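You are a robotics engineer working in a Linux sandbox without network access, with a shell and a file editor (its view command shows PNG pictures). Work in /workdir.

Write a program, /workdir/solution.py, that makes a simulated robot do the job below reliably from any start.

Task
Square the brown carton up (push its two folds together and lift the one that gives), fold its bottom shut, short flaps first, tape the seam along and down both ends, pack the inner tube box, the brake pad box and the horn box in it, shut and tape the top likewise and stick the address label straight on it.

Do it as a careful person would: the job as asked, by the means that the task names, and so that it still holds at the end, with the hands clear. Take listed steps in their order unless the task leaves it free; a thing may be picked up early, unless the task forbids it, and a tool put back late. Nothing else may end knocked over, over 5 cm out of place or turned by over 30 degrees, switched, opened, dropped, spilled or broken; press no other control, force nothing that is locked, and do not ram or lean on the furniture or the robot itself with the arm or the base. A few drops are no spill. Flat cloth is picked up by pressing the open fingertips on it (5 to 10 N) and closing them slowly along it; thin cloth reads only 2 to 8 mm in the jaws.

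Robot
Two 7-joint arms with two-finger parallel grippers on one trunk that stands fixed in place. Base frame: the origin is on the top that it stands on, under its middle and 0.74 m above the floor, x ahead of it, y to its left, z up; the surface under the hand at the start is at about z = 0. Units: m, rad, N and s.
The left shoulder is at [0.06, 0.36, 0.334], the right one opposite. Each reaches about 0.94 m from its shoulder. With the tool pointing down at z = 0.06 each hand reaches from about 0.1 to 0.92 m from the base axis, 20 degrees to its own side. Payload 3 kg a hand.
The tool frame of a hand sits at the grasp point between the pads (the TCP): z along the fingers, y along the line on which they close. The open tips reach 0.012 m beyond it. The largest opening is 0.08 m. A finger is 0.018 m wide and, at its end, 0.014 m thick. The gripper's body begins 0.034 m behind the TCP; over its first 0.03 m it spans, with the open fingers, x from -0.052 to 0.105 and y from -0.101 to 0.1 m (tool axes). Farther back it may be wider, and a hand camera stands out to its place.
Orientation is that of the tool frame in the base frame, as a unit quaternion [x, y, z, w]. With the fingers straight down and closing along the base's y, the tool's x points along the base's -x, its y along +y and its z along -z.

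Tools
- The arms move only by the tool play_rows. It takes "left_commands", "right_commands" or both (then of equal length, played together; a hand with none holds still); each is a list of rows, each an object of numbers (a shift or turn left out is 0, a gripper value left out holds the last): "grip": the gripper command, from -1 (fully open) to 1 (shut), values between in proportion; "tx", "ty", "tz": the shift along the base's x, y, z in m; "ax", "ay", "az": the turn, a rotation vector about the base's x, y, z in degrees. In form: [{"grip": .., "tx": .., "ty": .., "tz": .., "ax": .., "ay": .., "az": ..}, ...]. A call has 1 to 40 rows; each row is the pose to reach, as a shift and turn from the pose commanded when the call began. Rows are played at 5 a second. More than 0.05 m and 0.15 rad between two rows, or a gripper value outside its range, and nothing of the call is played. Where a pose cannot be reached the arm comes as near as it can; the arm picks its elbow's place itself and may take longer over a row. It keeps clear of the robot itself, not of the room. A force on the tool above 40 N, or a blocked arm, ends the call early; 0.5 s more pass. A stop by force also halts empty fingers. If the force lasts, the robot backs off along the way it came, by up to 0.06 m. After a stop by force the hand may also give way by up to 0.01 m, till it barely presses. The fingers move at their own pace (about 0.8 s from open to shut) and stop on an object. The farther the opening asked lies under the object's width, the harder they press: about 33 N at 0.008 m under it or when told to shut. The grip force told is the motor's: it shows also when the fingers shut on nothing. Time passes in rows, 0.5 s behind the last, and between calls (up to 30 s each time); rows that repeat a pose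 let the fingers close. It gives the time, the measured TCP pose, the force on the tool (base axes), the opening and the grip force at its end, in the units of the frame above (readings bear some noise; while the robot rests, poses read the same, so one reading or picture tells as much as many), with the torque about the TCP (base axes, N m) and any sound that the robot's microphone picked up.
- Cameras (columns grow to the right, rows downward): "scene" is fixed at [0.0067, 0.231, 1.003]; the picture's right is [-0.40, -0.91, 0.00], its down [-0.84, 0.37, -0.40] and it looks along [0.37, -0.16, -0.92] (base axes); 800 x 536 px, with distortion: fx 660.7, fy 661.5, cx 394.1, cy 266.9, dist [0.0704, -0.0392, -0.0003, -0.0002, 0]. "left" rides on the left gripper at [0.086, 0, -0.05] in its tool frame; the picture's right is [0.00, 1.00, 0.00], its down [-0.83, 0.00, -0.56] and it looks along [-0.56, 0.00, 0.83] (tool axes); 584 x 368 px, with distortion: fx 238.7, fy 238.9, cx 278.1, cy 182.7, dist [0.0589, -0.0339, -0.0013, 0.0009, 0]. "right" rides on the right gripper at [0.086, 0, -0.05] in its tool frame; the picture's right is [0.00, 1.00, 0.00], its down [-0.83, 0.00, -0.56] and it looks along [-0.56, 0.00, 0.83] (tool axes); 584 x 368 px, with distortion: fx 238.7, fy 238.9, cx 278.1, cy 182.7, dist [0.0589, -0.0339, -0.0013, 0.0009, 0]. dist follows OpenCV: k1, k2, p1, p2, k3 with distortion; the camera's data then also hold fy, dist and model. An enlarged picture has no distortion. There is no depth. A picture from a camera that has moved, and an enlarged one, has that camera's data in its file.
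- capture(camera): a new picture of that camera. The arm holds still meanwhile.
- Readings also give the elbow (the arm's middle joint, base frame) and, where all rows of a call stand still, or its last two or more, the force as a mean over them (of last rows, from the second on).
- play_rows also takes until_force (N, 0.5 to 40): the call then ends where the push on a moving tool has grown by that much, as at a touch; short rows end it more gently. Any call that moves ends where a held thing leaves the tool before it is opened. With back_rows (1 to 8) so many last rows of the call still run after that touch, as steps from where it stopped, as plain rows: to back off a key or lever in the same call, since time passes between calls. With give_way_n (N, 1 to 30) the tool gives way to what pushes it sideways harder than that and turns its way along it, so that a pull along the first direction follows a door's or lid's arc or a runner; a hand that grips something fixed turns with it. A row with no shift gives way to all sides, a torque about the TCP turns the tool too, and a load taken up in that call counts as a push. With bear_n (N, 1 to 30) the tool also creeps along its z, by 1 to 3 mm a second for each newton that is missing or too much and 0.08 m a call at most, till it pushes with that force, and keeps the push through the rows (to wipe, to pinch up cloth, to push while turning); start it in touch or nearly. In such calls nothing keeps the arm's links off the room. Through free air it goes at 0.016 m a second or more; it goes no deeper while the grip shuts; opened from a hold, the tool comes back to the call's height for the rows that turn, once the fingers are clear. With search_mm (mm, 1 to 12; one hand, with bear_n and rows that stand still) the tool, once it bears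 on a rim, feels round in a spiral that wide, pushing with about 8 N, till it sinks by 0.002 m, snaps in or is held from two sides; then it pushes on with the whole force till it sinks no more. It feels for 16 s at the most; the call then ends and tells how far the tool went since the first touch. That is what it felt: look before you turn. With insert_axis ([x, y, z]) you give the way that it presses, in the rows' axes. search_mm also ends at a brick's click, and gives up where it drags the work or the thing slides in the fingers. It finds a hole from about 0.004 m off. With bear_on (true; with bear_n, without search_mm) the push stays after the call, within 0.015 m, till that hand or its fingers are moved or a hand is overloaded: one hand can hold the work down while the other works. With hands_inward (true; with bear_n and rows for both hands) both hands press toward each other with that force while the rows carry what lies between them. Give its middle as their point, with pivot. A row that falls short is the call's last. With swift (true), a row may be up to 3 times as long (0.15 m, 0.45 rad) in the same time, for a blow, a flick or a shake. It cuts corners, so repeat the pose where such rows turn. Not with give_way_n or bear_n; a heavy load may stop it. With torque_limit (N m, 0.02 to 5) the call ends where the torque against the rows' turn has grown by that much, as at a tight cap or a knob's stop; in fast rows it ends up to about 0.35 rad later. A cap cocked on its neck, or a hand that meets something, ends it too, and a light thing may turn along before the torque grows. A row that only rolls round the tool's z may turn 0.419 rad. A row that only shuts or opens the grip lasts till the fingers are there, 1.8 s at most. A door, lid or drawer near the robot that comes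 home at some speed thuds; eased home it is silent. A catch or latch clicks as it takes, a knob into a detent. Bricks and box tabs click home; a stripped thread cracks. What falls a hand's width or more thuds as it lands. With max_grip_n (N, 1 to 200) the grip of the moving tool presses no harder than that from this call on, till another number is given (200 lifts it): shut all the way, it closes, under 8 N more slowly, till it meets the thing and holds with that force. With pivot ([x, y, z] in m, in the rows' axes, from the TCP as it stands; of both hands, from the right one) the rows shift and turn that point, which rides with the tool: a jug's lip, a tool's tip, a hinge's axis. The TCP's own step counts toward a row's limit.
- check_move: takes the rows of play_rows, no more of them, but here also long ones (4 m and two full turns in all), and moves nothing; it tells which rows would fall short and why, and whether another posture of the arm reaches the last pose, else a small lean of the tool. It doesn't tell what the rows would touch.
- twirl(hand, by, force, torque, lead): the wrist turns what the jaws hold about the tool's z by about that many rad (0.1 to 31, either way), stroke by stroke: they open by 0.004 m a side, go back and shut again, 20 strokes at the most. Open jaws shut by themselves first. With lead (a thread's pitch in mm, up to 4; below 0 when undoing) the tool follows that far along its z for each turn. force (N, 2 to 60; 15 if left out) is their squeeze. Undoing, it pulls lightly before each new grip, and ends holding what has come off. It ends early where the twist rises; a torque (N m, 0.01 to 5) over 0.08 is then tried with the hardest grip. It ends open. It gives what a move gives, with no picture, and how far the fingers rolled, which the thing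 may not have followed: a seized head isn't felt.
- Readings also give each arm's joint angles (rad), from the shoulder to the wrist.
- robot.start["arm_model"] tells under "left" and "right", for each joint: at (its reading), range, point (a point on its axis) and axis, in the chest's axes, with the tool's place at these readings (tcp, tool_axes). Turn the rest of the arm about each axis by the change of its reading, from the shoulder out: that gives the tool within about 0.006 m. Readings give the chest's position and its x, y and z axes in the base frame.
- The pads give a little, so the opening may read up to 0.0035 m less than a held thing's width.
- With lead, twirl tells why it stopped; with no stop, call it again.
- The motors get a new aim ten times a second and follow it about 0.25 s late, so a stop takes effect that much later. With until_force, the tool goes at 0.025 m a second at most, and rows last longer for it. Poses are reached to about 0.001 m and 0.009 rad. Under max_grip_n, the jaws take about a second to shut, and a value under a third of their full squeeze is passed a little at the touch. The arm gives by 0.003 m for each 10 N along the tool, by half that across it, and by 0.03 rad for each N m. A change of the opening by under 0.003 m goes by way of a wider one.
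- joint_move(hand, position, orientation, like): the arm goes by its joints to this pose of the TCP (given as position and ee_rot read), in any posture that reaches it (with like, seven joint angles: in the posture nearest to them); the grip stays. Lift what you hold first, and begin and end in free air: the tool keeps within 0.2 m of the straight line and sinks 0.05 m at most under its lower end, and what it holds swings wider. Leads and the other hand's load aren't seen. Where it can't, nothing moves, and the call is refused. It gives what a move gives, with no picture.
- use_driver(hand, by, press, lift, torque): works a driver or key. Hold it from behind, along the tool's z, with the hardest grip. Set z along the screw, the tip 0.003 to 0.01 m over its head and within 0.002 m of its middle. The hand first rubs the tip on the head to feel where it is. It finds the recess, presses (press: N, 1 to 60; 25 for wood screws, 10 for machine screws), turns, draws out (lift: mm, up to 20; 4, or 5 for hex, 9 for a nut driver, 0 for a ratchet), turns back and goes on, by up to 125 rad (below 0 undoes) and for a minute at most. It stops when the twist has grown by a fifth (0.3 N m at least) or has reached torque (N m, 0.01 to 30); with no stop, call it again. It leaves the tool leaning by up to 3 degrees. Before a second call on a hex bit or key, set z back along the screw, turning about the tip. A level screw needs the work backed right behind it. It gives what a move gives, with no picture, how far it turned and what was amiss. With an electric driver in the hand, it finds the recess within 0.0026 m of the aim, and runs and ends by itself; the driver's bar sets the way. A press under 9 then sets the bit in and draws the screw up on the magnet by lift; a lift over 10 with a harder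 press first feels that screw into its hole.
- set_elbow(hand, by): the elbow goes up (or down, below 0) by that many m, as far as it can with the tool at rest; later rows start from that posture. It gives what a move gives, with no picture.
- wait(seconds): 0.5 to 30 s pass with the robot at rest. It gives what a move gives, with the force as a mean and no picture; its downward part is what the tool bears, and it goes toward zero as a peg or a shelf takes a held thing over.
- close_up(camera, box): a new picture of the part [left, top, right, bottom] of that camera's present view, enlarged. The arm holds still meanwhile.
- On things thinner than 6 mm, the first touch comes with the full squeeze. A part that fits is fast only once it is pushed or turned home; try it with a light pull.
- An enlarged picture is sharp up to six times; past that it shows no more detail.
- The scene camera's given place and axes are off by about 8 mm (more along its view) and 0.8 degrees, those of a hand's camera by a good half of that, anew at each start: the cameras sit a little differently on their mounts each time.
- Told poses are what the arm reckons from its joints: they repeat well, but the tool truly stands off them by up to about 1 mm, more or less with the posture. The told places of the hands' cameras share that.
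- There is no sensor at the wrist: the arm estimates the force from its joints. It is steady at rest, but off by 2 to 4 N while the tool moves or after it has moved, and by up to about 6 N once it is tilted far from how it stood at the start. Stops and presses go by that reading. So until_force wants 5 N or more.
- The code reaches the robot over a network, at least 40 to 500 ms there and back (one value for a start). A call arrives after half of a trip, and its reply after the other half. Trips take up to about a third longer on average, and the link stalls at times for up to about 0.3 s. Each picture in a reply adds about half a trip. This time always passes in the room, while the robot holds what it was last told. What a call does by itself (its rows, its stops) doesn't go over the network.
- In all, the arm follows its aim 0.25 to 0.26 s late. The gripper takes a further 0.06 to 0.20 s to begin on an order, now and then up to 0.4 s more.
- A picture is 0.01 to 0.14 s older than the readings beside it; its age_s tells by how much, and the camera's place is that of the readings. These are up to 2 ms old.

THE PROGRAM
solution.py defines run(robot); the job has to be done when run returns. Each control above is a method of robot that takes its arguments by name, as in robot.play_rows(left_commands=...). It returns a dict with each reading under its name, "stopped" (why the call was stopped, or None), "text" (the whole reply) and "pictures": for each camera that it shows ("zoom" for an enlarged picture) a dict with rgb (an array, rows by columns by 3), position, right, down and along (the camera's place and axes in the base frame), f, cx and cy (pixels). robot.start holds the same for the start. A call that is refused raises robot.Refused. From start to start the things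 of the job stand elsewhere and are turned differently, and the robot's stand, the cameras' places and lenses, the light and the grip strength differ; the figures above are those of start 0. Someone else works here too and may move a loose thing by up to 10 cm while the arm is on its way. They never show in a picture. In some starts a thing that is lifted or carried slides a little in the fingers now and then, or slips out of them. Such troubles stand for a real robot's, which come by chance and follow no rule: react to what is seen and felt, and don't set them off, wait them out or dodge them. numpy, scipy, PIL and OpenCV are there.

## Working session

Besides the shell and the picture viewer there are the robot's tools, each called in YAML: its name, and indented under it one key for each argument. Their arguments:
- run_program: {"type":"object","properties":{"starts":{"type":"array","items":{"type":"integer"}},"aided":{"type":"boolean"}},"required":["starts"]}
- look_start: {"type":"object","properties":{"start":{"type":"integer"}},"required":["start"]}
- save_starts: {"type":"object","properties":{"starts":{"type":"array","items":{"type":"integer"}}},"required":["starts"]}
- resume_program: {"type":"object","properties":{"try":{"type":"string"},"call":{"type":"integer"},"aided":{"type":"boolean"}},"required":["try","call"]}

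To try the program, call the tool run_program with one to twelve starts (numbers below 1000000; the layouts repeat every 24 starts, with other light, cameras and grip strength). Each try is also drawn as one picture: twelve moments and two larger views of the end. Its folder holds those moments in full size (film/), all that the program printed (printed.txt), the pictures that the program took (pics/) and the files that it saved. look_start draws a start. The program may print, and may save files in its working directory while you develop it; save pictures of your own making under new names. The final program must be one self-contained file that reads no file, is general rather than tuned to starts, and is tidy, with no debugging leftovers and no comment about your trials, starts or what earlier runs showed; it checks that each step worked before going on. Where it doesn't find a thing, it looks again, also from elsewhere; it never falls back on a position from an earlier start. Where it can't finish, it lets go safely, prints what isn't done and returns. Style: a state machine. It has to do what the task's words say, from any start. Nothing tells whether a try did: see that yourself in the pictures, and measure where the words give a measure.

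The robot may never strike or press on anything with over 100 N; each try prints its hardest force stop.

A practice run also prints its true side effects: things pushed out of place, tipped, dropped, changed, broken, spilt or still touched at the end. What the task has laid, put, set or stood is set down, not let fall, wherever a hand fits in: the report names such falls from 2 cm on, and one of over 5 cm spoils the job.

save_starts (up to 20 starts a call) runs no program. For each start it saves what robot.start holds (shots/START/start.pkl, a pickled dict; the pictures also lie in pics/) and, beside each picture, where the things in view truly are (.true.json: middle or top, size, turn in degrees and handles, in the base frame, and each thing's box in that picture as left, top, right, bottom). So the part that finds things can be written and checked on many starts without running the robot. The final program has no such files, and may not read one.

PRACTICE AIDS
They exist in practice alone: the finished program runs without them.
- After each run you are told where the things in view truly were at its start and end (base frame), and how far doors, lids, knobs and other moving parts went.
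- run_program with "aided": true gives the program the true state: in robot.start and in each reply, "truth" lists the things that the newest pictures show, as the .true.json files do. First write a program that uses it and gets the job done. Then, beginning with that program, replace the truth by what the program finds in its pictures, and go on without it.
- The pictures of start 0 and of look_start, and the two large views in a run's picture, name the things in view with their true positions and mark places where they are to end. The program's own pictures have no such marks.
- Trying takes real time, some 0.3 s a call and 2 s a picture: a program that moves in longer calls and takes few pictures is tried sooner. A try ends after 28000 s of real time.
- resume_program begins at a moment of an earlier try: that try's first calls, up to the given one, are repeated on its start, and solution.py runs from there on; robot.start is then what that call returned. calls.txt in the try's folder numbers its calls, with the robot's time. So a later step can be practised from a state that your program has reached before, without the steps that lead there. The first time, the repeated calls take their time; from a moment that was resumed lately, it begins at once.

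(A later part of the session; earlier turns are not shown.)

```bash
cd /workdir; cat src/plans.py
```

```text
def leaning(tip, out, tilt, camera=1):
    """Shut fingers that lean toward out, their inner edge at tip; the camera is on the outer side or (-1) the inner."""
    R = lean(out, tilt, camera * out)
    return Pose(tip - R @ vec(-0.009 * camera, 0, 0.012), R, SHUT)


def touch(point, normal, R, grip=SHUT):
    """Fingers with axes R that touch a face, the middle of their tips over point."""
    return Pose(point + normal * (np.abs(normal @ R) @ (0.009, 0.014, 0)) - 0.012 * R[:, 2], R, grip)


def raised(pose, height):
    return pose.moved(height * Z, pose.grip)


def drag_plans(start, goal, points, grip):
    """Fingertips press on a thing, at one of these points of its own, and slide it."""
    stages, plans = [Pose(start.p, start.R).toward(Pose(goal.p, goal.R), t) for t in (0, 0.5, 1)], []
    for point, tilt, way in itertools.product(points, (0, 20, 40)[:2 + (grip == SHUT)], range(0, 360, 45)):
        press = touch(point, Z, lean(heading(way), tilt, -heading(way)), grip)
        poses = [press.on(stage.p, stage.R) for stage in stages]
        plans += [{hand: [raised(poses[0], 0.07), raised(poses[0], 0.012)] + poses + [raised(poses[-1], 0.07)]}
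                  for hand in HANDS]
    return plans


def square_plan(carton, shift, across):
    """The fingers push the folds together and the right one lifts its fold, on to where the carton will stay square."""
    along = carton.along
    fold = carton.p * (1, 1, 0) - (0.115 + 0.08 * math.cos(rad(carton.corner))) * along + across * carton.across

    def stage(corner, press, over=0.0):
        c, s = math.cos(rad(corner)), math.sin(rad(corner))
        foot = fold + shift * (1 - max(c, 0)) * along
        height = np.interp(corner, (12, 20, 40, 50, 60, 70), (0.0035, 0.005, 0.0053, 0.0075, 0.01, 0.016))
        wall = max(0, height - 0.006) * c / s - CARD * s * (corner > 45)
        return (leaning(foot + (press + wall) * along + height * Z, -along, np.interp(corner, (40, 75), (8, 32))),
                leaning(foot + (0.23 + 0.16 * c - press) * along + (0.003 + over + 0.16 * s) * Z, along, 8, -1))

    start = max(FLAT, carton.corner)
    rising = [stage(start, -0.01)] + [stage(a, np.interp(a, (12, 35), (0.007, 0.002)))
                                      for a in (start, 6, 12, 20, 30, 40, 50, 60, 70, 80, 90, 96) if a >= start]
    left, right = map(list, zip(*rising))
    left += [left[-1].moved(-0.01 * along), left[-1].moved(0.14 * (Z - along))]
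    right += [stage(100, 0, -0.001)[1]] * 2 + [stage(a, 0, (a - 110) * 1e-4)[1] for a in (110, 120, 128, 133.5)]
    right += [stage(a, -0.003, 0.008)[1] for a in (125, 110, 95, 80)]
    return {"left": [raised(left[0], 0.1), raised(left[0], 0.02)] + left,
            "right": [raised(right[0], 0.1), raised(right[0], 0.02)] + right + [right[-1].moved(0.04 * (along + Z))]}


def square_plans(carton):
    """Each with its cost and with how far the carton goes to the right meanwhile."""
    return [(cost, shift, square_plan(carton, shift, x - carton.p[0])) for shift in (0, 0.06, 0.12)
            for x, cost in ((0.365, 0), (0.35, 0.03), (0.336, 0.12)) if abs(x - carton.p[0]) < 0.038]


def overfolded(carton, shift):
    return Carton(carton.p + (shift - 0.08 * math.cos(rad(carton.corner)) - 0.056) * carton.along, carton.R, 134)


def clamp_plan(stages, turned, point, up, tilt):
    """Both hands clamp the end walls and take the carton through stages, themselves turning as the stages in turned."""
    start, goal, plan = stages[0], stages[-1], {}
    point = point + X * point[2] / math.tan(rad(start.corner))
    for hand, out in zip(HANDS, (-X, X)):
        R = tool(-out * math.sin(rad(tilt)) - up * math.cos(rad(tilt)), out)
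        poses = [Pose(stage.at(*point + (HALF[0] - 0.003) * out) - like.R @ R @ vec(-0.009, 0, 0.012), like.R @ R, SHUT)
                 for stage, like in zip(stages, turned)]
        first, last = poses[0].moved(start.R @ out * 0.02, SHUT), poses[-1].moved(goal.R @ out * 0.015, SHUT)
        plan[hand] = [raised(first, 0.06), first] + poses + [last, raised(last, 0.06)]
    return plan


def shift_plans(start, goal):
    """The hands lean far enough to stay clear of upright flaps, or else meet no more than the short ones."""
    stages = start.between(goal, 3)
    return [clamp_plan(stages, stages, np.round(start.R[2] + start.R[0]) * (0, 0.022, across),
                       start.R.T @ turn(-start.along, rad(away)) @ Z, tilt)
            for tilt, across, away in ((42, 0.05, 30), (42, 0.05, 50), (42, 0.03, 10), (30, 0.02, 10))]


def turn_plans(start, goal, leans):
    """A quarter turn: the hands turn only a part of the way, and the carton rolls through the rest between them."""
    back = -unit(goal.R @ start.R[2] * (1, 1, 0))
    landing = [goal.rolled(back, angle) for angle in (25, 17, 8, 0)]
    air = [start] + start.between(landing[0], 5, 0.015)
    return [clamp_plan(air + landing, air + landing[:1] * 4, np.round(start.R[2] + goal.R[2]) * (0, height, 0.05),
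                       start.R.T @ turn(-start.along, rad(away)) @ Z, tilt)
            for away in leans for tilt in (20, 25, 18) for height in (0.025, 0.015)]


def tip_plans(start, goal):
    """One hand takes the upper long flap of the lying carton between its fingers and tips the carton upright."""
    point = vec(0, HINGE["long"][1] + FLAP - 0.018, HINGE["long"][0])
    rolling = [start.rolled(-start.R[:, 1], angle) for angle in np.linspace(0, 45, 5)]
    plans = []
    for hand, camera in itertools.product(HANDS[::-1], (1, -1)):
        R = tool(-Y, camera * X)
        first = Pose(start.at(*point), rolling[-1].R @ R, gap(0.06))
        near = first.moved(0.04 * start.R[:, 1], first.grip)
        poses = [raised(near, 0.05), near, first]
        poses += [Pose(stage.at(*point), first.R, gap(0.01 + 0.036 * math.sin(rad(45 - 11.25 * k))))
                  for k, stage in enumerate(rolling)]
        poses += [Pose(stage.at(*point), stage.R @ R, SHUT) for stage in rolling[-1].between(goal, 5, 0.001)]
        plans.append({hand: poses + [poses[-1].moved(0, gap(0.03)), poses[-1].moved(0.07 * Z, gap(0.03))]})
    return plans


def on_flap(hinge, out, angle, reach, R, face=1):
    """Fingers on a flap's outer face (or -1, its inner one), reach from the hinge, with the flap folded in by angle."""
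    c, s = math.cos(rad(angle)), math.sin(rad(angle))
    normal, way = face * (out * c + Z * s), Z * c - out * s
    if normal @ R[:, 2] > 0:
        side = face * unit(np.cross(R[:, 2], np.cross(Z, out)))
        return touch(hinge + FLAP * way + (FLAP - reach) * R[:, 2] + CARD / 2 * side, side, R)
    return touch(hinge + reach * way + CARD / 2 * normal, normal, R)


def spread_plans(carton, kind, till):
    """Both hands bend a pair of flaps outward."""
    u, v = carton.along, carton.across
    if kind == "short":
        ways = [[(out, lean(unit(tilt * out + away * v), math.hypot(tilt, away), out), 0) for out in (-u, u)]
                for tilt, away in ((15, 0), (15, 10), (10, 20))]
    else:
        ways = [[(-v, lean(-v, tilt, -v), along * u), (v, lean(v, 25, v), along * u)][::order]
                for order, along, tilt in itertools.product((1, -1), (0, 0.025, -0.025), (12, 5))]
    first, plans = max(carton.pair(kind).max(), 0) + 10, []
    for way in ways:
        arcs = [[on_flap(carton.hinge(kind, out) + shift, out, a, 0.06, R, -1)
                 for a in (first, 0, -20, -40, -60, -80, -95, -till)] for out, R, shift in way]
        plans.append({hand: [raised(arc[0], 0.06)] + arc + [arc[-3], arc[-4], raised(arc[-5], 0.05)]
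                      for hand, arc in zip(HANDS, arcs)})
    return plans


def short_plans(carton, till):
    """Both hands fold the short flaps in, and on past level so that they stay down."""
    first = min(carton.pair("short").min(), 0) - 6
    angles = [first] + [a for a in (-45, -30, -15, 0, 20, 40, 60, 75, 90, 105, 115) if a > first + 5] + [till]
    plans = []
    for ends in itertools.product(((15, 0), (0, 15), (10, 25)), ((15, 0), (15, 6), (10, 10))):
        plan = {}
        for hand, out in zip(HANDS, (-carton.along, carton.along)):
            arc = []
            for a in angles:
                tilt, away = (np.interp(a, (-60, 0), pair) for pair in zip(*ends))
                R = tool(-Z - math.tan(rad(tilt)) * out - math.tan(rad(away)) * carton.across, out)
                arc.append(on_flap(carton.hinge("short", out), out, a, np.interp(a, (-20, 20, 90), (0.06, 0.054, 0.036)), R))
            entry = arc[0].moved(0.01 * out, SHUT)
            plan[hand] = [raised(entry, 0.07), entry] + arc + [arc[-4], raised(arc[-4], 0.13)]
        plans.append(plan)
    return plans


def long_arc(carton, out, along, back, tilts, camera):
    """The way of fingers that close a long flap, leaning more and more toward back."""
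    hinge = carton.hinge("long", out) + along * carton.along
    arc = [on_flap(hinge, out, a, np.interp(a, (0, 60), (0.066, 0.054)),
                   lean(back, np.interp(a, (-20, 70), tilts), camera * back))
           for a in (-80, -45, -25, 0, 20, 40, 60, 75, 88)]
    arc[0] = arc[0].moved(0.008 * out + 0.012 * Z, SHUT)
    return [raised(arc[0], 0.06)] + arc


def far_plans(carton):
    """The right hand closes the far long flap; the left one holds both short flaps down, unless a long one does that."""
    v = carton.across
    press = Pose(carton.top(0, -0.055, -0.005), lean(-v, 10, -v), OPEN)
    left = [raised(press, height) for height in (0.1, 0, 0, 0, 0, 0, 0, 0.01, 0.01, 0.02, 0.02, 0.11)]
    plans = []
    for tilt, aside, along in itertools.product((10, -4), (25, 50), (-0.06, -0.04)):
        far = long_arc(carton, v, along, turn(Z, rad(aside)) @ v, (tilt, 50), 1)
        plans.append({"left": left} if carton.pair("long").max() < 20 else {})
        plans[-1]["right"] = far[:1] + far[:-1] + [raised(far[-1], -0.012)] * 2
    return plans


# The left arm's posture as it holds the long flaps shut.
HOLDING = vec(-0.77, -0.15, 2.05, 2.39, -0.59, 0.92, -0.92)


def near_plans(carton):
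    """The left hand closes the near long flap and then holds both, a finger on each."""
    v = carton.across
    plans = []
    for (aside, along), tilts in itertools.product(((30, 0.055), (40, 0.064), (50, 0.055), (50, 0.07)),
                                                   ((-15, 35), (-15, 25), (-4, 25))):
        near = long_arc(carton, -v, along, turn(Z, rad(aside)) @ -v, tilts, -1)
        plans.append({"left": near + [near[-1].moved(d, OPEN) for d in (0, 0.033 * v, 0.033 * v - 0.0075 * Z)]})
    return plans


# The hand on the gun's handle, in the gun's frame, and balls that cover the gun in the hand's.
GRIP = Pose((-0.187, 0.0335, 0.002), lean(X, 12, -X))
GUN_LOAD = [(*GRIP.R.T @ (vec(x, y, 0) - GRIP.p), radius) for x, y, radius in
            ((0, 0, 0.03), (-0.04, 0.025, 0.035), (-0.103, 0.06, 0.06), (-0.22, 0.0335, 0.022), (-0.25, 0.0335, 0.022),
             (-0.28, 0.0335, 0.022))]
# The roller's way, in legs: along the seam, over the carton's top, and the handle's angle to the way of travel.
TAPING = {"come": [(-0.161, 0.06, 95), (-0.151, -0.05, 95)],
          "stick": [(-0.125, -0.05, 95)],
          "climb": [(-0.125, 0, 95), (-0.129, 0.01, 95), (-0.119, 0.009, 92), (-0.08, 0.007, 92)],
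          "cross": [(-0.04, 0.007, 88), (0, 0.007, 80), (0.04, 0.007, 68), (0.08, 0.007, 55), (0.105, 0.007, 44)],
          "descend": [(0.119, 0.008, 38), (0.13, 0.008, 34), (0.137, 0.002, 30), (0.137, -0.012, 28),
                      (0.127, -0.012, 28), (0.127, -0.055, 28)],
          "cut": [(0.127, -0.055, 48), (0.13, -0.055, 56)],
          "leave": [(0.16, -0.055, 56), (0.18, 0.03, 56)]}


def gun_pose(carton, grip, along, over, angle):
    handle = carton.along * math.cos(rad(angle)) + Z * math.sin(rad(angle))
    R = np.column_stack([-handle, np.cross(handle, carton.across), carton.across])
    return grip.on(carton.top(along, 0, over), R)


def tape_legs(carton, grip=GRIP):
    return {leg: [gun_pose(carton, grip, *stage) for stage in stages] for leg, stages in TAPING.items()}


def gun_path(gun):
    """From over the gun, down onto its handle, and up with it."""
    grasp = GRIP.on(gun.p, gun.R)
    return [grasp.moved(-0.07 * grasp.R[:, 2], OPEN), grasp.moved(0, OPEN), grasp.moved(0.03 * Z),
            grasp.moved(0.1 * Z + 0.04 * X)]


def gun_down_plans(hand, places):
    return [{hand: [pose.moved(0) for pose in gun_path(place)[::-1]]} for place in places]


# How each box goes in: along and across the seam, its roll, the hand's pitch, and the height of its middle.
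PACKING = {"inner tube box": (-0.06, 0.007, -25, 18, 0.047), "brake pad box": (0.005, 0.005, 2, 15, 0.032),
           "horn box": (0.058, -0.009, 17, 6, 0.045)}
BOX_LOAD = [(x, 0, 0.022, 0.036) for x in (-0.025, 0.025)]


def box_grasp(thing, yaw, pitch, roll=0):
    """The hand on a box, turned by yaw from its length, leaning by pitch with the camera up and by roll to the side."""
    x = turn(Z, rad(yaw)) @ thing.R[:, 0]
    depth = 0.003 + 0.0005 * abs(roll)
    return Pose(thing.p + Z * (thing.p[2] - depth), turn(x, rad(roll)) @ lean(-x, pitch, x), OPEN)


def lifted(hand, grasp):
    """Up from a grasp, and a little away from the arm's base where that is near."""
    out = (grasp.p - SHOULDER[hand]) * (1, 1, 0)
    return [raised(grasp, 0.05), grasp.moved(0.1 * Z + unit(out) * np.clip(0.3 - np.linalg.norm(out), 0, 0.05), grasp.grip)]


def pick_plans(thing, grasps, hands=HANDS):
    """Plans to pick a box up, from both ends, for each grasp (yaw, pitch, roll)."""
    poses = [box_grasp(thing, yaw + end, pitch, roll) for yaw, pitch, roll in grasps for end in (0, 180)]
    return [{hand: lifted(hand, pose)[::-1] + [pose]} for pose in poses for hand in hands]


def any_grasps(thing):
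    """The grasps by which a box can be carried, the squarest first."""
    grasps = list(itertools.product((0, 20, -20), (0, 20, -20, 40, -40), (0, 12, -12)))
    if thing.block().size[0] < 0.072:
        grasps += [(90, pitch, 0) for pitch in (0, 20, -20, 40, -40)]
    return sorted(grasps, key=lambda g: min(abs(g[0]), 30) + abs(g[1]) / 3 + 2 * abs(g[2]))


def pack_plans(carton, name, box, hand):
    along, across, roll, pitch, height = PACKING[name]
    rolled = turn(-carton.across, rad(roll))
    plans = []
    for x in (carton.across, -carton.across):
        middle = carton.p * (1, 1, 0) + along * carton.along + across * x + (height + box.p[2] - BOXES[name].p[2]) * Z
        pose = Pose(middle + rolled @ Z * (box.p[2] - 0.003), rolled @ lean(-x, pitch, x))
        plans.append({hand: [raised(pose, 0.17), raised(pose, 0.05), pose]})
    return plans


def scoop_plans(label):
    """The lower finger lifts the label's free end into line with the fingers, and they close on it."""
    way, plans = label.R[:, 1], []
    end = label.at(0, -0.057, 0)
    for slope, camera in itertools.product(map(rad, (60, 55, 65, 70)), (1, -1)):
        down, over = way * math.cos(slope) - Z * math.sin(slope), way * math.sin(slope) + Z * math.cos(slope)
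        R = tool(down, camera * np.cross(Z, way))
        stages = [(end - 0.012 * way - 0.004 * Z, 0.06), (end - 0.003 * way - 0.004 * Z, 0.06)]
        stages += [(end + 0.038 * (way * (1 - math.cos(a)) + Z * math.sin(a)), width)
                   for a, width in zip(np.linspace(0, slope, 5), (0.06, 0.06, 0.05, 0.02, 0))]
        poses = [Pose(point + 0.002 * down + width / 2 * over, R, gap(width)) for point, width in stages]
        poses = [raised(poses[0], 0.05)] + poses + [raised(poses[-1], 0.03), raised(poses[-1], 0.11)]
        plans += [{hand: poses} for hand in HANDS]
    return plans


def lay_plans(carton, hand):
    """The hand lays the label down from its far end on, and lets go once the other one presses that end."""
    u, slope, plans = carton.along * np.sign(SHOULDER[hand][1]), rad(55), []
    down, over = u * math.cos(slope) - Z * math.sin(slope), u * math.sin(slope) + Z * math.cos(slope)
    for across, camera, tilt, side in itertools.product((0.04, -0.04), (1, -1), (20, 35), (1, -1)):
        end = carton.top(0, across) + 0.065 * u
        tips = [end - 0.1 * down + height * Z for height in (0.06, 0.02, 0)]
        tips += [end - (0.1 - bent + bent * math.sin(slope) / slope) * u + bent * (1 - math.cos(slope)) / slope * Z
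                 for bent in (0.1, 0.045)]
        laying = [Pose(tip - 0.012 * down, tool(down, camera * carton.across)) for tip in tips]
        laying += [laying[-1]] * 2 + [laying[-1].moved(d, gap(0.02)) for d in (
            0.01 * over, 0.01 * over - 0.015 * u, 0.01 * over - 0.04 * u + 0.01 * Z, 0.06 * Z - 0.05 * u)]
        press = touch(end - 0.02 * u, Z, lean(u, tilt, side * u))
        away = press.moved(0.09 * Z + 0.05 * u, SHUT)
        ways = {hand: laying, other(hand): [away] * 5 + [raised(press, 0.02)] + [raised(press, -0.003)] * 5 + [away]}
        plans.append({h: ways[h] for h in HANDS})
    return plans


def press_plans(label):
    """Two fingertips press the label down, from one end to the other."""
    plans = []
    for hand, tilt, camera in itertools.product(HANDS[::-1], (0, 15), (1, -1)):
        way = label.R[:, 1] * np.sign(label.R[1, 1] * SHOULDER[hand][1])
        presses = [touch(label.p + along * way, Z, lean(way, tilt, camera * way), gap(0.034))
                   for along in np.linspace(0.046, -0.046, 5) * -np.sign(way[1])]
        plans.append({hand: [raised(presses[0], 0.06)] + [raised(press, height) for press in presses
                                                          for height in (0.008, -0.003, -0.003, 0.008)]
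                      + [raised(presses[-1], 0.06)]})
    return plans
```

```bash
cd /workdir; cat src/look.py src/things.py
```

```text
# The views of the whole table: the hand, the point looked at, the side that the camera stands on and its tilt.
SURVEY = [("right", (0.33, -0.38), 180, -5), ("right", (0.28, -0.2), 0, 27), ("right", (0.32, -0.05), -90, 25),
          ("right", (0.34, -0.05), 180, 15), ("left", (0.33, 0.45), 180, -5), ("left", (0.28, 0.3), 0, 27),
          ("left", (0.32, 0.1), 90, 25), ("left", (0.34, 0.05), 180, 15)]
SECOND_SURVEY = [("right", (0.35, -0.5), 90, 20), ("right", (0.25, -0.15), -45, 30), ("right", (0.25, 0.15), -30, 25),
                 ("left", (0.3, 0.58), -90, 15), ("left", (0.15, 0.35), 30, 35), ("left", (0.42, 0.3), 90, 20)]
# Where each thing is searched for: its model, the region's middle and reach, and the turns that it may have.
SEARCH = {"carton": (Carton(0 * Z, LYING, FLAT), (0.3, 0), (0.2, 0.35), range(-45, 46, 5)),
          "gun": (GUN, (0.47, -0.35), (0.25, 0.35), range(-90, 91, 5)),
          "leaflet": (LEAFLET.placed(0 * Z, LYING), (0.61, 0), (0.09, 0.3), range(-20, 21, 4)),
          "label": (LABEL.placed(LABEL.p, LYING), (0.42, 0.33), (0.18, 0.3), range(-50, 51, 5)),
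          **{name: (model, (0.27, 0.25), (0.3, 0.5), range(0, 180, 10)) for name, model in BOXES.items()}}
FOUND = 0.4


def apart(one, two):
    return np.linalg.norm(one.p - two.p) + 0.08 * np.linalg.norm(rotvec(one.R @ two.R.T))


def settle_flaps(views, carton):
    """The carton with each upper flap at the angle that the views bear out, however far from the expected one."""
    for step in np.eye(8)[4:]:
        options = [carton.varied(step * (angle - step[4:] @ carton.flaps[carton.end])) for angle in range(-90, 91, 15)]
        best = max(options, key=lambda option: cover(views, option))
        if cover(views, best) > cover(views, carton) + 12:
            carton = max(fit(views, [best])[0], carton, key=lambda c: c.match - 0.02 * (c is carton))
    return carton


class Looker(Mover):
    """Arms that find the things with their hand cameras and keep track of them."""

    def __init__(self, robot):
        super().__init__(robot)
        self.cameras = {h: Camera() for h in HANDS}
        self.things, self.doubted, self.views = {}, {}, []
        self.ends = [0.0, 0.0]

    @property
    def carton(self):
        return self.things["carton"]

    def note(self, name, thing):
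        self.things[name] = thing
        self.blocks.update(thing.blocks(name))

    def forget(self, name):
        """The thing no longer stands in the way."""
        for key in self.things[name].blocks(name):
            self.blocks.pop(key, None)

    def picture(self, hand):
        self.wait(0.5)
        hiding = [POLE]
        for h in HANDS:
            centres, radii, link = balls(h, self.joints(h), self.load[h])
            hiding.append(np.column_stack([centres, 1.1 * radii])[(link < 5) | (link == 7) | (h != hand)])
            pose, half = self.pose(h), self.width(h) / 2
            hiding.append([(*(pose.p + pose.R @ vec(0, side * (half + y), z)), radius) for side in (1, -1)
                           for y, z, radius in ((0.007, 0.002, 0.02), (0.016, -0.016, 0.02), (0.024, -0.032, 0.023))])
        hiding = np.concatenate(hiding)
        return View(self.robot.capture(camera=hand)["pictures"][hand], self.cameras[hand], hiding[:, :3], hiding[:, 3])

    def handle_width(self, hand, grip):
        """How wide the held gun's handle looks right under the camera; it grows as the gun's head sinks."""
        view, pose = self.picture(hand), self.pose(hand)
        grid = np.stack(np.meshgrid(np.arange(-0.268, -0.24, 0.002), grip.p[1] + np.arange(-0.025, 0.025, 1e-4), 0.015), -1)
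        pixels = view.project(pose.p + (grid[:, :, 0] - grip.p) @ grip.R @ pose.R.T)[0]
        red = view.read(view.colour("red"), pixels) > 0.5
        return 1e-4 * np.median(red[250:].cumprod(0).sum(0) + red[249::-1].cumprod(0).sum(0))

    def view(self, hand, target, side, tilt, distance, high=8):
        """A picture of target, as a list; it is empty if the hand can get to no place near that side."""
        options = [{hand: [view_pose(target, heading(side + d), k * tilt, far * distance, high)]}
                   for k, far in ((1, 1), (0.5, 1.2)) for d in (0, 20, -20, 45, -45, 75, -75)]
        room, plan, tracks = self.choose(options, tries=len(options))
        if room < 0.01:
            return []
        self.enter(plan, tracks)
        return [self.picture(hand)]

    def tour(self, stops):
        return [view for hand, xy, side, tilt in stops if hand not in self.busy
                for view in self.view(hand, vec(*xy, 0), side, tilt, 0.45, 0)]

    def seek(self, views, name, thing, reach, turns):
        """The thing's best place in the views, within reach of where it is given."""
        rival = {"brake pad box": "gun", "label": "leaflet"}.get(name)
        avoid = self.things[rival].blocks(rival).values() if rival in self.things else ()
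        return search(views, thing, reach, turns, avoid)

    def seek_anywhere(self, views, name, model):
        _, middle, reach, turns = SEARCH[name]
        return self.seek(views, name, model.placed((*middle, model.p[2]), model.R), reach, turns)

    def survey_table(self):
        """Find all the things, and learn the cameras' colours and mounts from the same pictures."""
        views, self.things = [], {}
        for stops in (SURVEY, SECOND_SURVEY):
            views += self.tour(stops)
            for camera in self.cameras.values():
                learn_table([view for view in views if view.camera is camera])
            for name, (model, *_) in SEARCH.items():
                self.things[name] = self.seek_anywhere(views, name, model)
            found = fit(views, list(self.things.values()), list(self.cameras.values()), (12, 8, 8, 5, 5, 3, 2, 2))
            missing = [name for name, thing in zip(SEARCH, found) if thing.match < (0.2 if name == "leaflet" else FOUND)]
            if not missing:
                self.blocks = {}
                for name, thing in zip(SEARCH, found):
                    self.note(name, thing)
                return self.measure_table(views)
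        raise Trouble("not found: " + ", ".join(missing))

    def views_of(self, name, hands):
        thing = self.things[name]
        target, distance = (thing.p + 0.03 * Z, 0.38) if name == "carton" else (thing.block().p, 0.3)
        stops = [(h, side * np.sign(SHOULDER[h][1])) for side in (60, -20, -100, 150) for h in hands]
        stops += [(h, side) for side in (0, 90, -90) for h in HANDS if h not in hands and h not in self.busy]
        views = (view for hand, side in stops for view in self.view(hand, target, side, 28, distance))
        return list(itertools.islice(views, 2))

    def find(self, name, hands=HANDS, others=()):
        """Look at a thing where it should be, or may be like one of the others; failing that, all over the table."""
        thing = self.things[name]
        views = self.views_of(name, hands)
        turns = range(0, 180, 10) if name in BOXES else range(-40, 41, 5)
        fits = [fit(views, [guess])[0] for guess in (thing, *others)]
        if views and max(found.match for found in fits) < 0.85:
            fits += [fit(views, [self.seek(views, name, guess, (0.11, 0.11), turns)])[0] for guess in (thing, *others)]
        best = max(fits, key=lambda found: found.match - 0.04 * (found is not fits[0]))
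        for stops in (SURVEY, SECOND_SURVEY):
            if best.match < FOUND:
                views += self.tour(stops)
                best = max((fit(views, [self.seek_anywhere(views, name, guess)])[0] for guess in (thing, *others)),
                           key=lambda t: t.match)
        if best.match < FOUND:
            raise Trouble("the %s is not to be seen" % name)
        if name == "carton" and best.standing:
            best = settle_flaps(views, best)
        self.note(name, best)
        self.views = views
        return best

    def taped(self, hand):
        """Whether tape, which is warmer in colour than card, covers this hand's half of the seam and the end below it."""
        carton, end = self.carton, -np.sign(SHOULDER[hand][1])
        seam = [carton.top(end * along) for along in np.linspace(0, 0.11, 8)]
        wall = [carton.top(end * HALF[0], 0, -down) for down in np.linspace(0.012, 0.032, 5)]
        for tilt in (45, 30):
            views = self.view(hand, carton.top(0.06 * end), -90 * end, tilt, 0.32)
            warmth = [share(views, "warmth", np.array(seam + wall) + across * carton.across)[0]
                      for across in (-0.055, 0.055, -0.004, 0.004)]
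            covered = np.minimum(*warmth[2:]) > np.mean(warmth[:2], 0) + 0.08
            if views and min(covered[:8].mean(), covered[8:].mean()) > 0.7:
                return True
        return False

    def in_carton(self, name):
        """Whether the last views show this box's colour inside the carton."""
        carton = self.carton
        inside = np.array([carton.top(along, across, -0.055) for along in np.arange(-0.1, 0.101, 0.005)
                           for across in np.arange(-0.07, 0.071, 0.005)])
        return max(share([view], BOXES[name].colour, inside)[0].sum() for view in self.views) > 10

    def find_stuck(self, guess):
        """The label on the carton's top."""
        views = self.views_of("carton", HANDS)
        label = fit(views, [search(views, guess, (0.05, 0.05), range(-30, 31, 3))])[0]
        if label.match < FOUND:
            raise Trouble("the label is not on the carton")
        return label

    def confirm(self, name, hands):
        """Make sure, from where these hands are now, that nobody has moved the thing.

        A doubt is dropped if the thing, looked for anew because of it, was found in the same place.
        """
        thing, views = self.things[name], [self.picture(hand) for hand in hands]
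        now = fit(views, [thing], spans=(24, 12, 8, 5, 3))[0]
        inner = np.array([thing.at(*part.mean(0) + 0.6 * (corner - part.mean(0))) for part in thing.parts for corner in part])
        filled, count = share(views, thing.edge, inner)
        moved = apart(now, thing) > 0.008 if now.match > FOUND else (filled * count).sum() < 0.6 * count.sum()
        if moved and (name not in self.doubted or apart(thing, self.doubted[name]) > 0.006):
            self.doubted[name] = thing
            raise Trouble("the %s seems to have moved" % name)

    def measure_table(self, views):
        """Find the table's two ends: where, beyond the outermost things, its colour ends."""
        ys = np.concatenate([thing.corners()[:, 1] for thing in self.things.values()])
        for k, (first, step) in enumerate(((ys.min(), -0.01), (ys.max(), 0.01))):
            outward = first + step * np.arange(40)
            taken, count = share(views, "not table", np.stack(np.meshgrid(np.arange(0.15, 0.5, 0.01), outward, 0), -1)[:, :, 0])
            bare = ((taken < 0.3) & (count > 0)).mean(1)
            self.ends[k] = outward[np.cumsum(bare - 0.45).argmax()]

    def on_table(self, points):
        return self.ends[0] + 0.035 < points[:, 1].min() and points[:, 1].max() < self.ends[1] - 0.025


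# The carton: half its outer length, height and width, its flaps' length, and how far out and up they are hinged.
HALF = vec(0.119, 0.053, 0.084)
FLAP, CARD = 0.0815, 0.004
HINGE = {"short": (0.117, 0.047), "long": (0.082, 0.051)}
FLAT = 2.0
# The carton's axes as it lies at first, stands on its top, lies on its back and stands on its bottom.
LYING, INVERTED, ON_BACK, UPRIGHT = (turn(Z, rad(-90)) @ turn(X, rad(a)) for a in (0, -90, 0, 90))


class Carton(Thing):
    """The carton: its middle, its axes (along, toward its top, across), the angle in its corners and those of its flaps.

    flaps[end][side] is 0 in line with the wall and 90 shut; end 0 is the bottom, and the sides face +x, +z, -x and -z.
    """

    def __init__(self, p, R, corner=90.0, flaps=np.zeros((2, 4))):
        self.corner, self.flaps = corner, np.array(flaps, float)
        slant = vec(math.cos(rad(corner)), 0, math.sin(rad(corner)))
        parts = []
        for side, sign in enumerate((1, 1, -1, -1)):
            middle, along, half = (0.08 * sign * slant, X, 0.115) if side % 2 else (0.115 * sign * X, slant, 0.08)
            out = np.cross(along, Y) * sign * (1 if side % 2 else -1)
            height = HINGE["long" if side % 2 else "short"][1]
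            wall = cuboid((-half - 0.001, 0, -height), (half + 0.001, CARD, height))
            parts.append(middle + wall @ np.array([along, out, Y]))
            for up, angle in zip((-Y, Y), np.radians(self.flaps[:, side])):
                way = up * math.cos(angle) - out * math.sin(angle)
                plate = cuboid((0.002 - half, -CARD / 2, 0), (half - 0.002, CARD / 2, FLAP))
                parts.append(middle + out * CARD / 2 + up * height + plate @ np.array([along, np.cross(along, way), way]))
        super().__init__(parts, "brown", None, p, R)
        self.p[2] -= self.corners()[:, 2].min()
        self.end, self.standing = int(self.R[2, 1] > 0), abs(self.R[2, 1]) > 0.5
        self.slack = vec(0.05, 0.05, 0.5, 0.1 if corner < 4 else 3, *[8 if self.standing else 0.5] * 4)

    def varied(self, change):
        flaps = self.flaps.copy()
        flaps[self.end] += change[4:]
        return Carton(self.p + vec(*change[:2], 0), turn(Z, change[2]) @ self.R, self.corner + change[3], flaps)

    @property
    def along(self):
        """The way of the seam, toward the robot's right."""
        return self.R[:, 0]

    @property
    def across(self):
        """The level way across the seam, away from the robot."""
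        return np.cross(Z, self.along)

    def top(self, along=0.0, across=0.0, over=0.0):
        return self.p + along * self.along + across * self.across + (HALF[1] + over) * Z

    def hinge(self, kind, out):
        return self.p + out * HINGE[kind][0] + Z * HINGE[kind][1]

    def pair(self, kind):
        return self.flaps[self.end, int(kind == "long")::2]

    def folded(self, **angles):
        """The carton with its upper short or long flaps at these angles."""
        flaps = self.flaps.copy()
        for kind, angle in angles.items():
            flaps[self.end, int(kind == "long")::2] = angle
        return Carton(self.p, self.R, self.corner, flaps)

    def body(self):
        """Its walls as a block, short of their rim."""
        return Block(self.p - 0.02 * Z, self.R, 2 * HALF)

    def resting(self, p, R, lift=0.0):
        """The carton at p and turned to R, with its lowest corner this high over the table."""
        new = Carton(p, R, self.corner, self.flaps)
        new.p[2] += lift
        return new

    def rolled(self, way, angle):
        """The carton tipped by angle degrees toward way, over its lowest edge on that side."""
        block = self.block()
        edge = block.p * (1, 1, 0) + way * (np.abs(way @ block.R) @ block.size / 2)
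        R = turn(np.cross(Z, way), rad(angle))
        return self.placed(edge + R @ (self.p - edge), R @ self.R)

    def mishaps(self):
        if self.standing or self.corner > 78:
            return [self.resting(self.p, turn(self.along, rad(angle)) @ self.R) for angle in (90, -90)]
        return [Carton(self.p, self.R, corner) for corner in (FLAT, 20, 45, 65, 86)]

    def between(self, goal, count, lift=0.0):
        """Stages from here to goal, both included, with the lowest corner this high over the table."""
        stages = [Pose(self.p, self.R).toward(Pose(goal.p, goal.R), t) for t in np.linspace(0, 1, count)]
        return [self.resting(stage.p, stage.R, lift) for stage in stages]


def disc(x, y, radius, z):
    angles = np.arange(12) * math.pi / 6
    return np.column_stack([x + radius * np.cos(angles), y + radius * np.sin(angles), np.full(12, z)])


def solid(low, high):
    return Block((vec(*low) + high) / 2, np.eye(3), vec(*high) - low)


class Box(Thing):
    def __init__(self, size, colour):
        super().__init__([cuboid(-vec(*size) / 2, vec(*size) / 2)], colour, "not table", Z * size[2] / 2)
        self.size = size

    def mishaps(self):
        long, middle, short = sorted(self.size, reverse=True)
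        boxes = [Box(size, self.colour) for size in ((long, middle, short), (long, short, middle), (middle, short, long))]
        return [box.placed((*self.p[:2], box.p[2]), self.R) for box in boxes]


BOXES = {"inner tube box": Box((0.105, 0.052, 0.05), "green"), "brake pad box": Box((0.07, 0.046, 0.03), "red"),
         "horn box": Box((0.075, 0.055, 0.045), "blue")}

# The tape gun lies on its side; its frame sits in the roller, with x along the handle. Its hub and handle are red.
GUN = Thing([disc(-0.103, 0.06, 0.038, 0.025), cuboid((-0.293, 0.023, -0.015), (-0.168, 0.0438, 0.015))], "red",
            p=0.029 * Z)
GUN.solids = {"gun roll": solid((-0.156, 0.007, -0.029), (-0.05, 0.113, 0.029)),
              "gun head": solid((-0.06, -0.012, -0.029), (0.013, 0.05, 0.029)),
              "gun handle": solid((-0.295, 0.02, -0.029), (-0.15, 0.047, 0.016))}

# The label's near end (-y) overhangs its feeder.
LABEL = Thing([cuboid((-0.038, -0.057, 0), (0.038, 0.057, 0.0002))], "white", p=0.0755 * Z)
LABEL.solids = {"feeder": solid((-0.06, -0.036, -0.0755), (0.06, 0.085, 0)),
                "label": solid((-0.04, -0.058, -0.004), (0.04, -0.036, 0))}

# The leaflet leans back; the lower part of its face is enough to place it.
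LEAFLET = Thing([np.array([(x, -0.095 + 0.608 * z, z) for x in (a, a + 0.042) for z in (0, 0.06)])
                 for a in np.arange(-0.21, 0.2, 0.042)], "white", "not table")
LEAFLET.beside = [(x, -0.11, 0) for x in np.linspace(-0.2, 0.2, 30)] + [(x, -0.08, 0.025) for x in (-0.23, 0.23)] * 6
LEAFLET.solids = {"leaflet": Block((0, 0.03, 0.102), turn(X, rad(58.7)), (0.43, 0.31, 0.1))}
```

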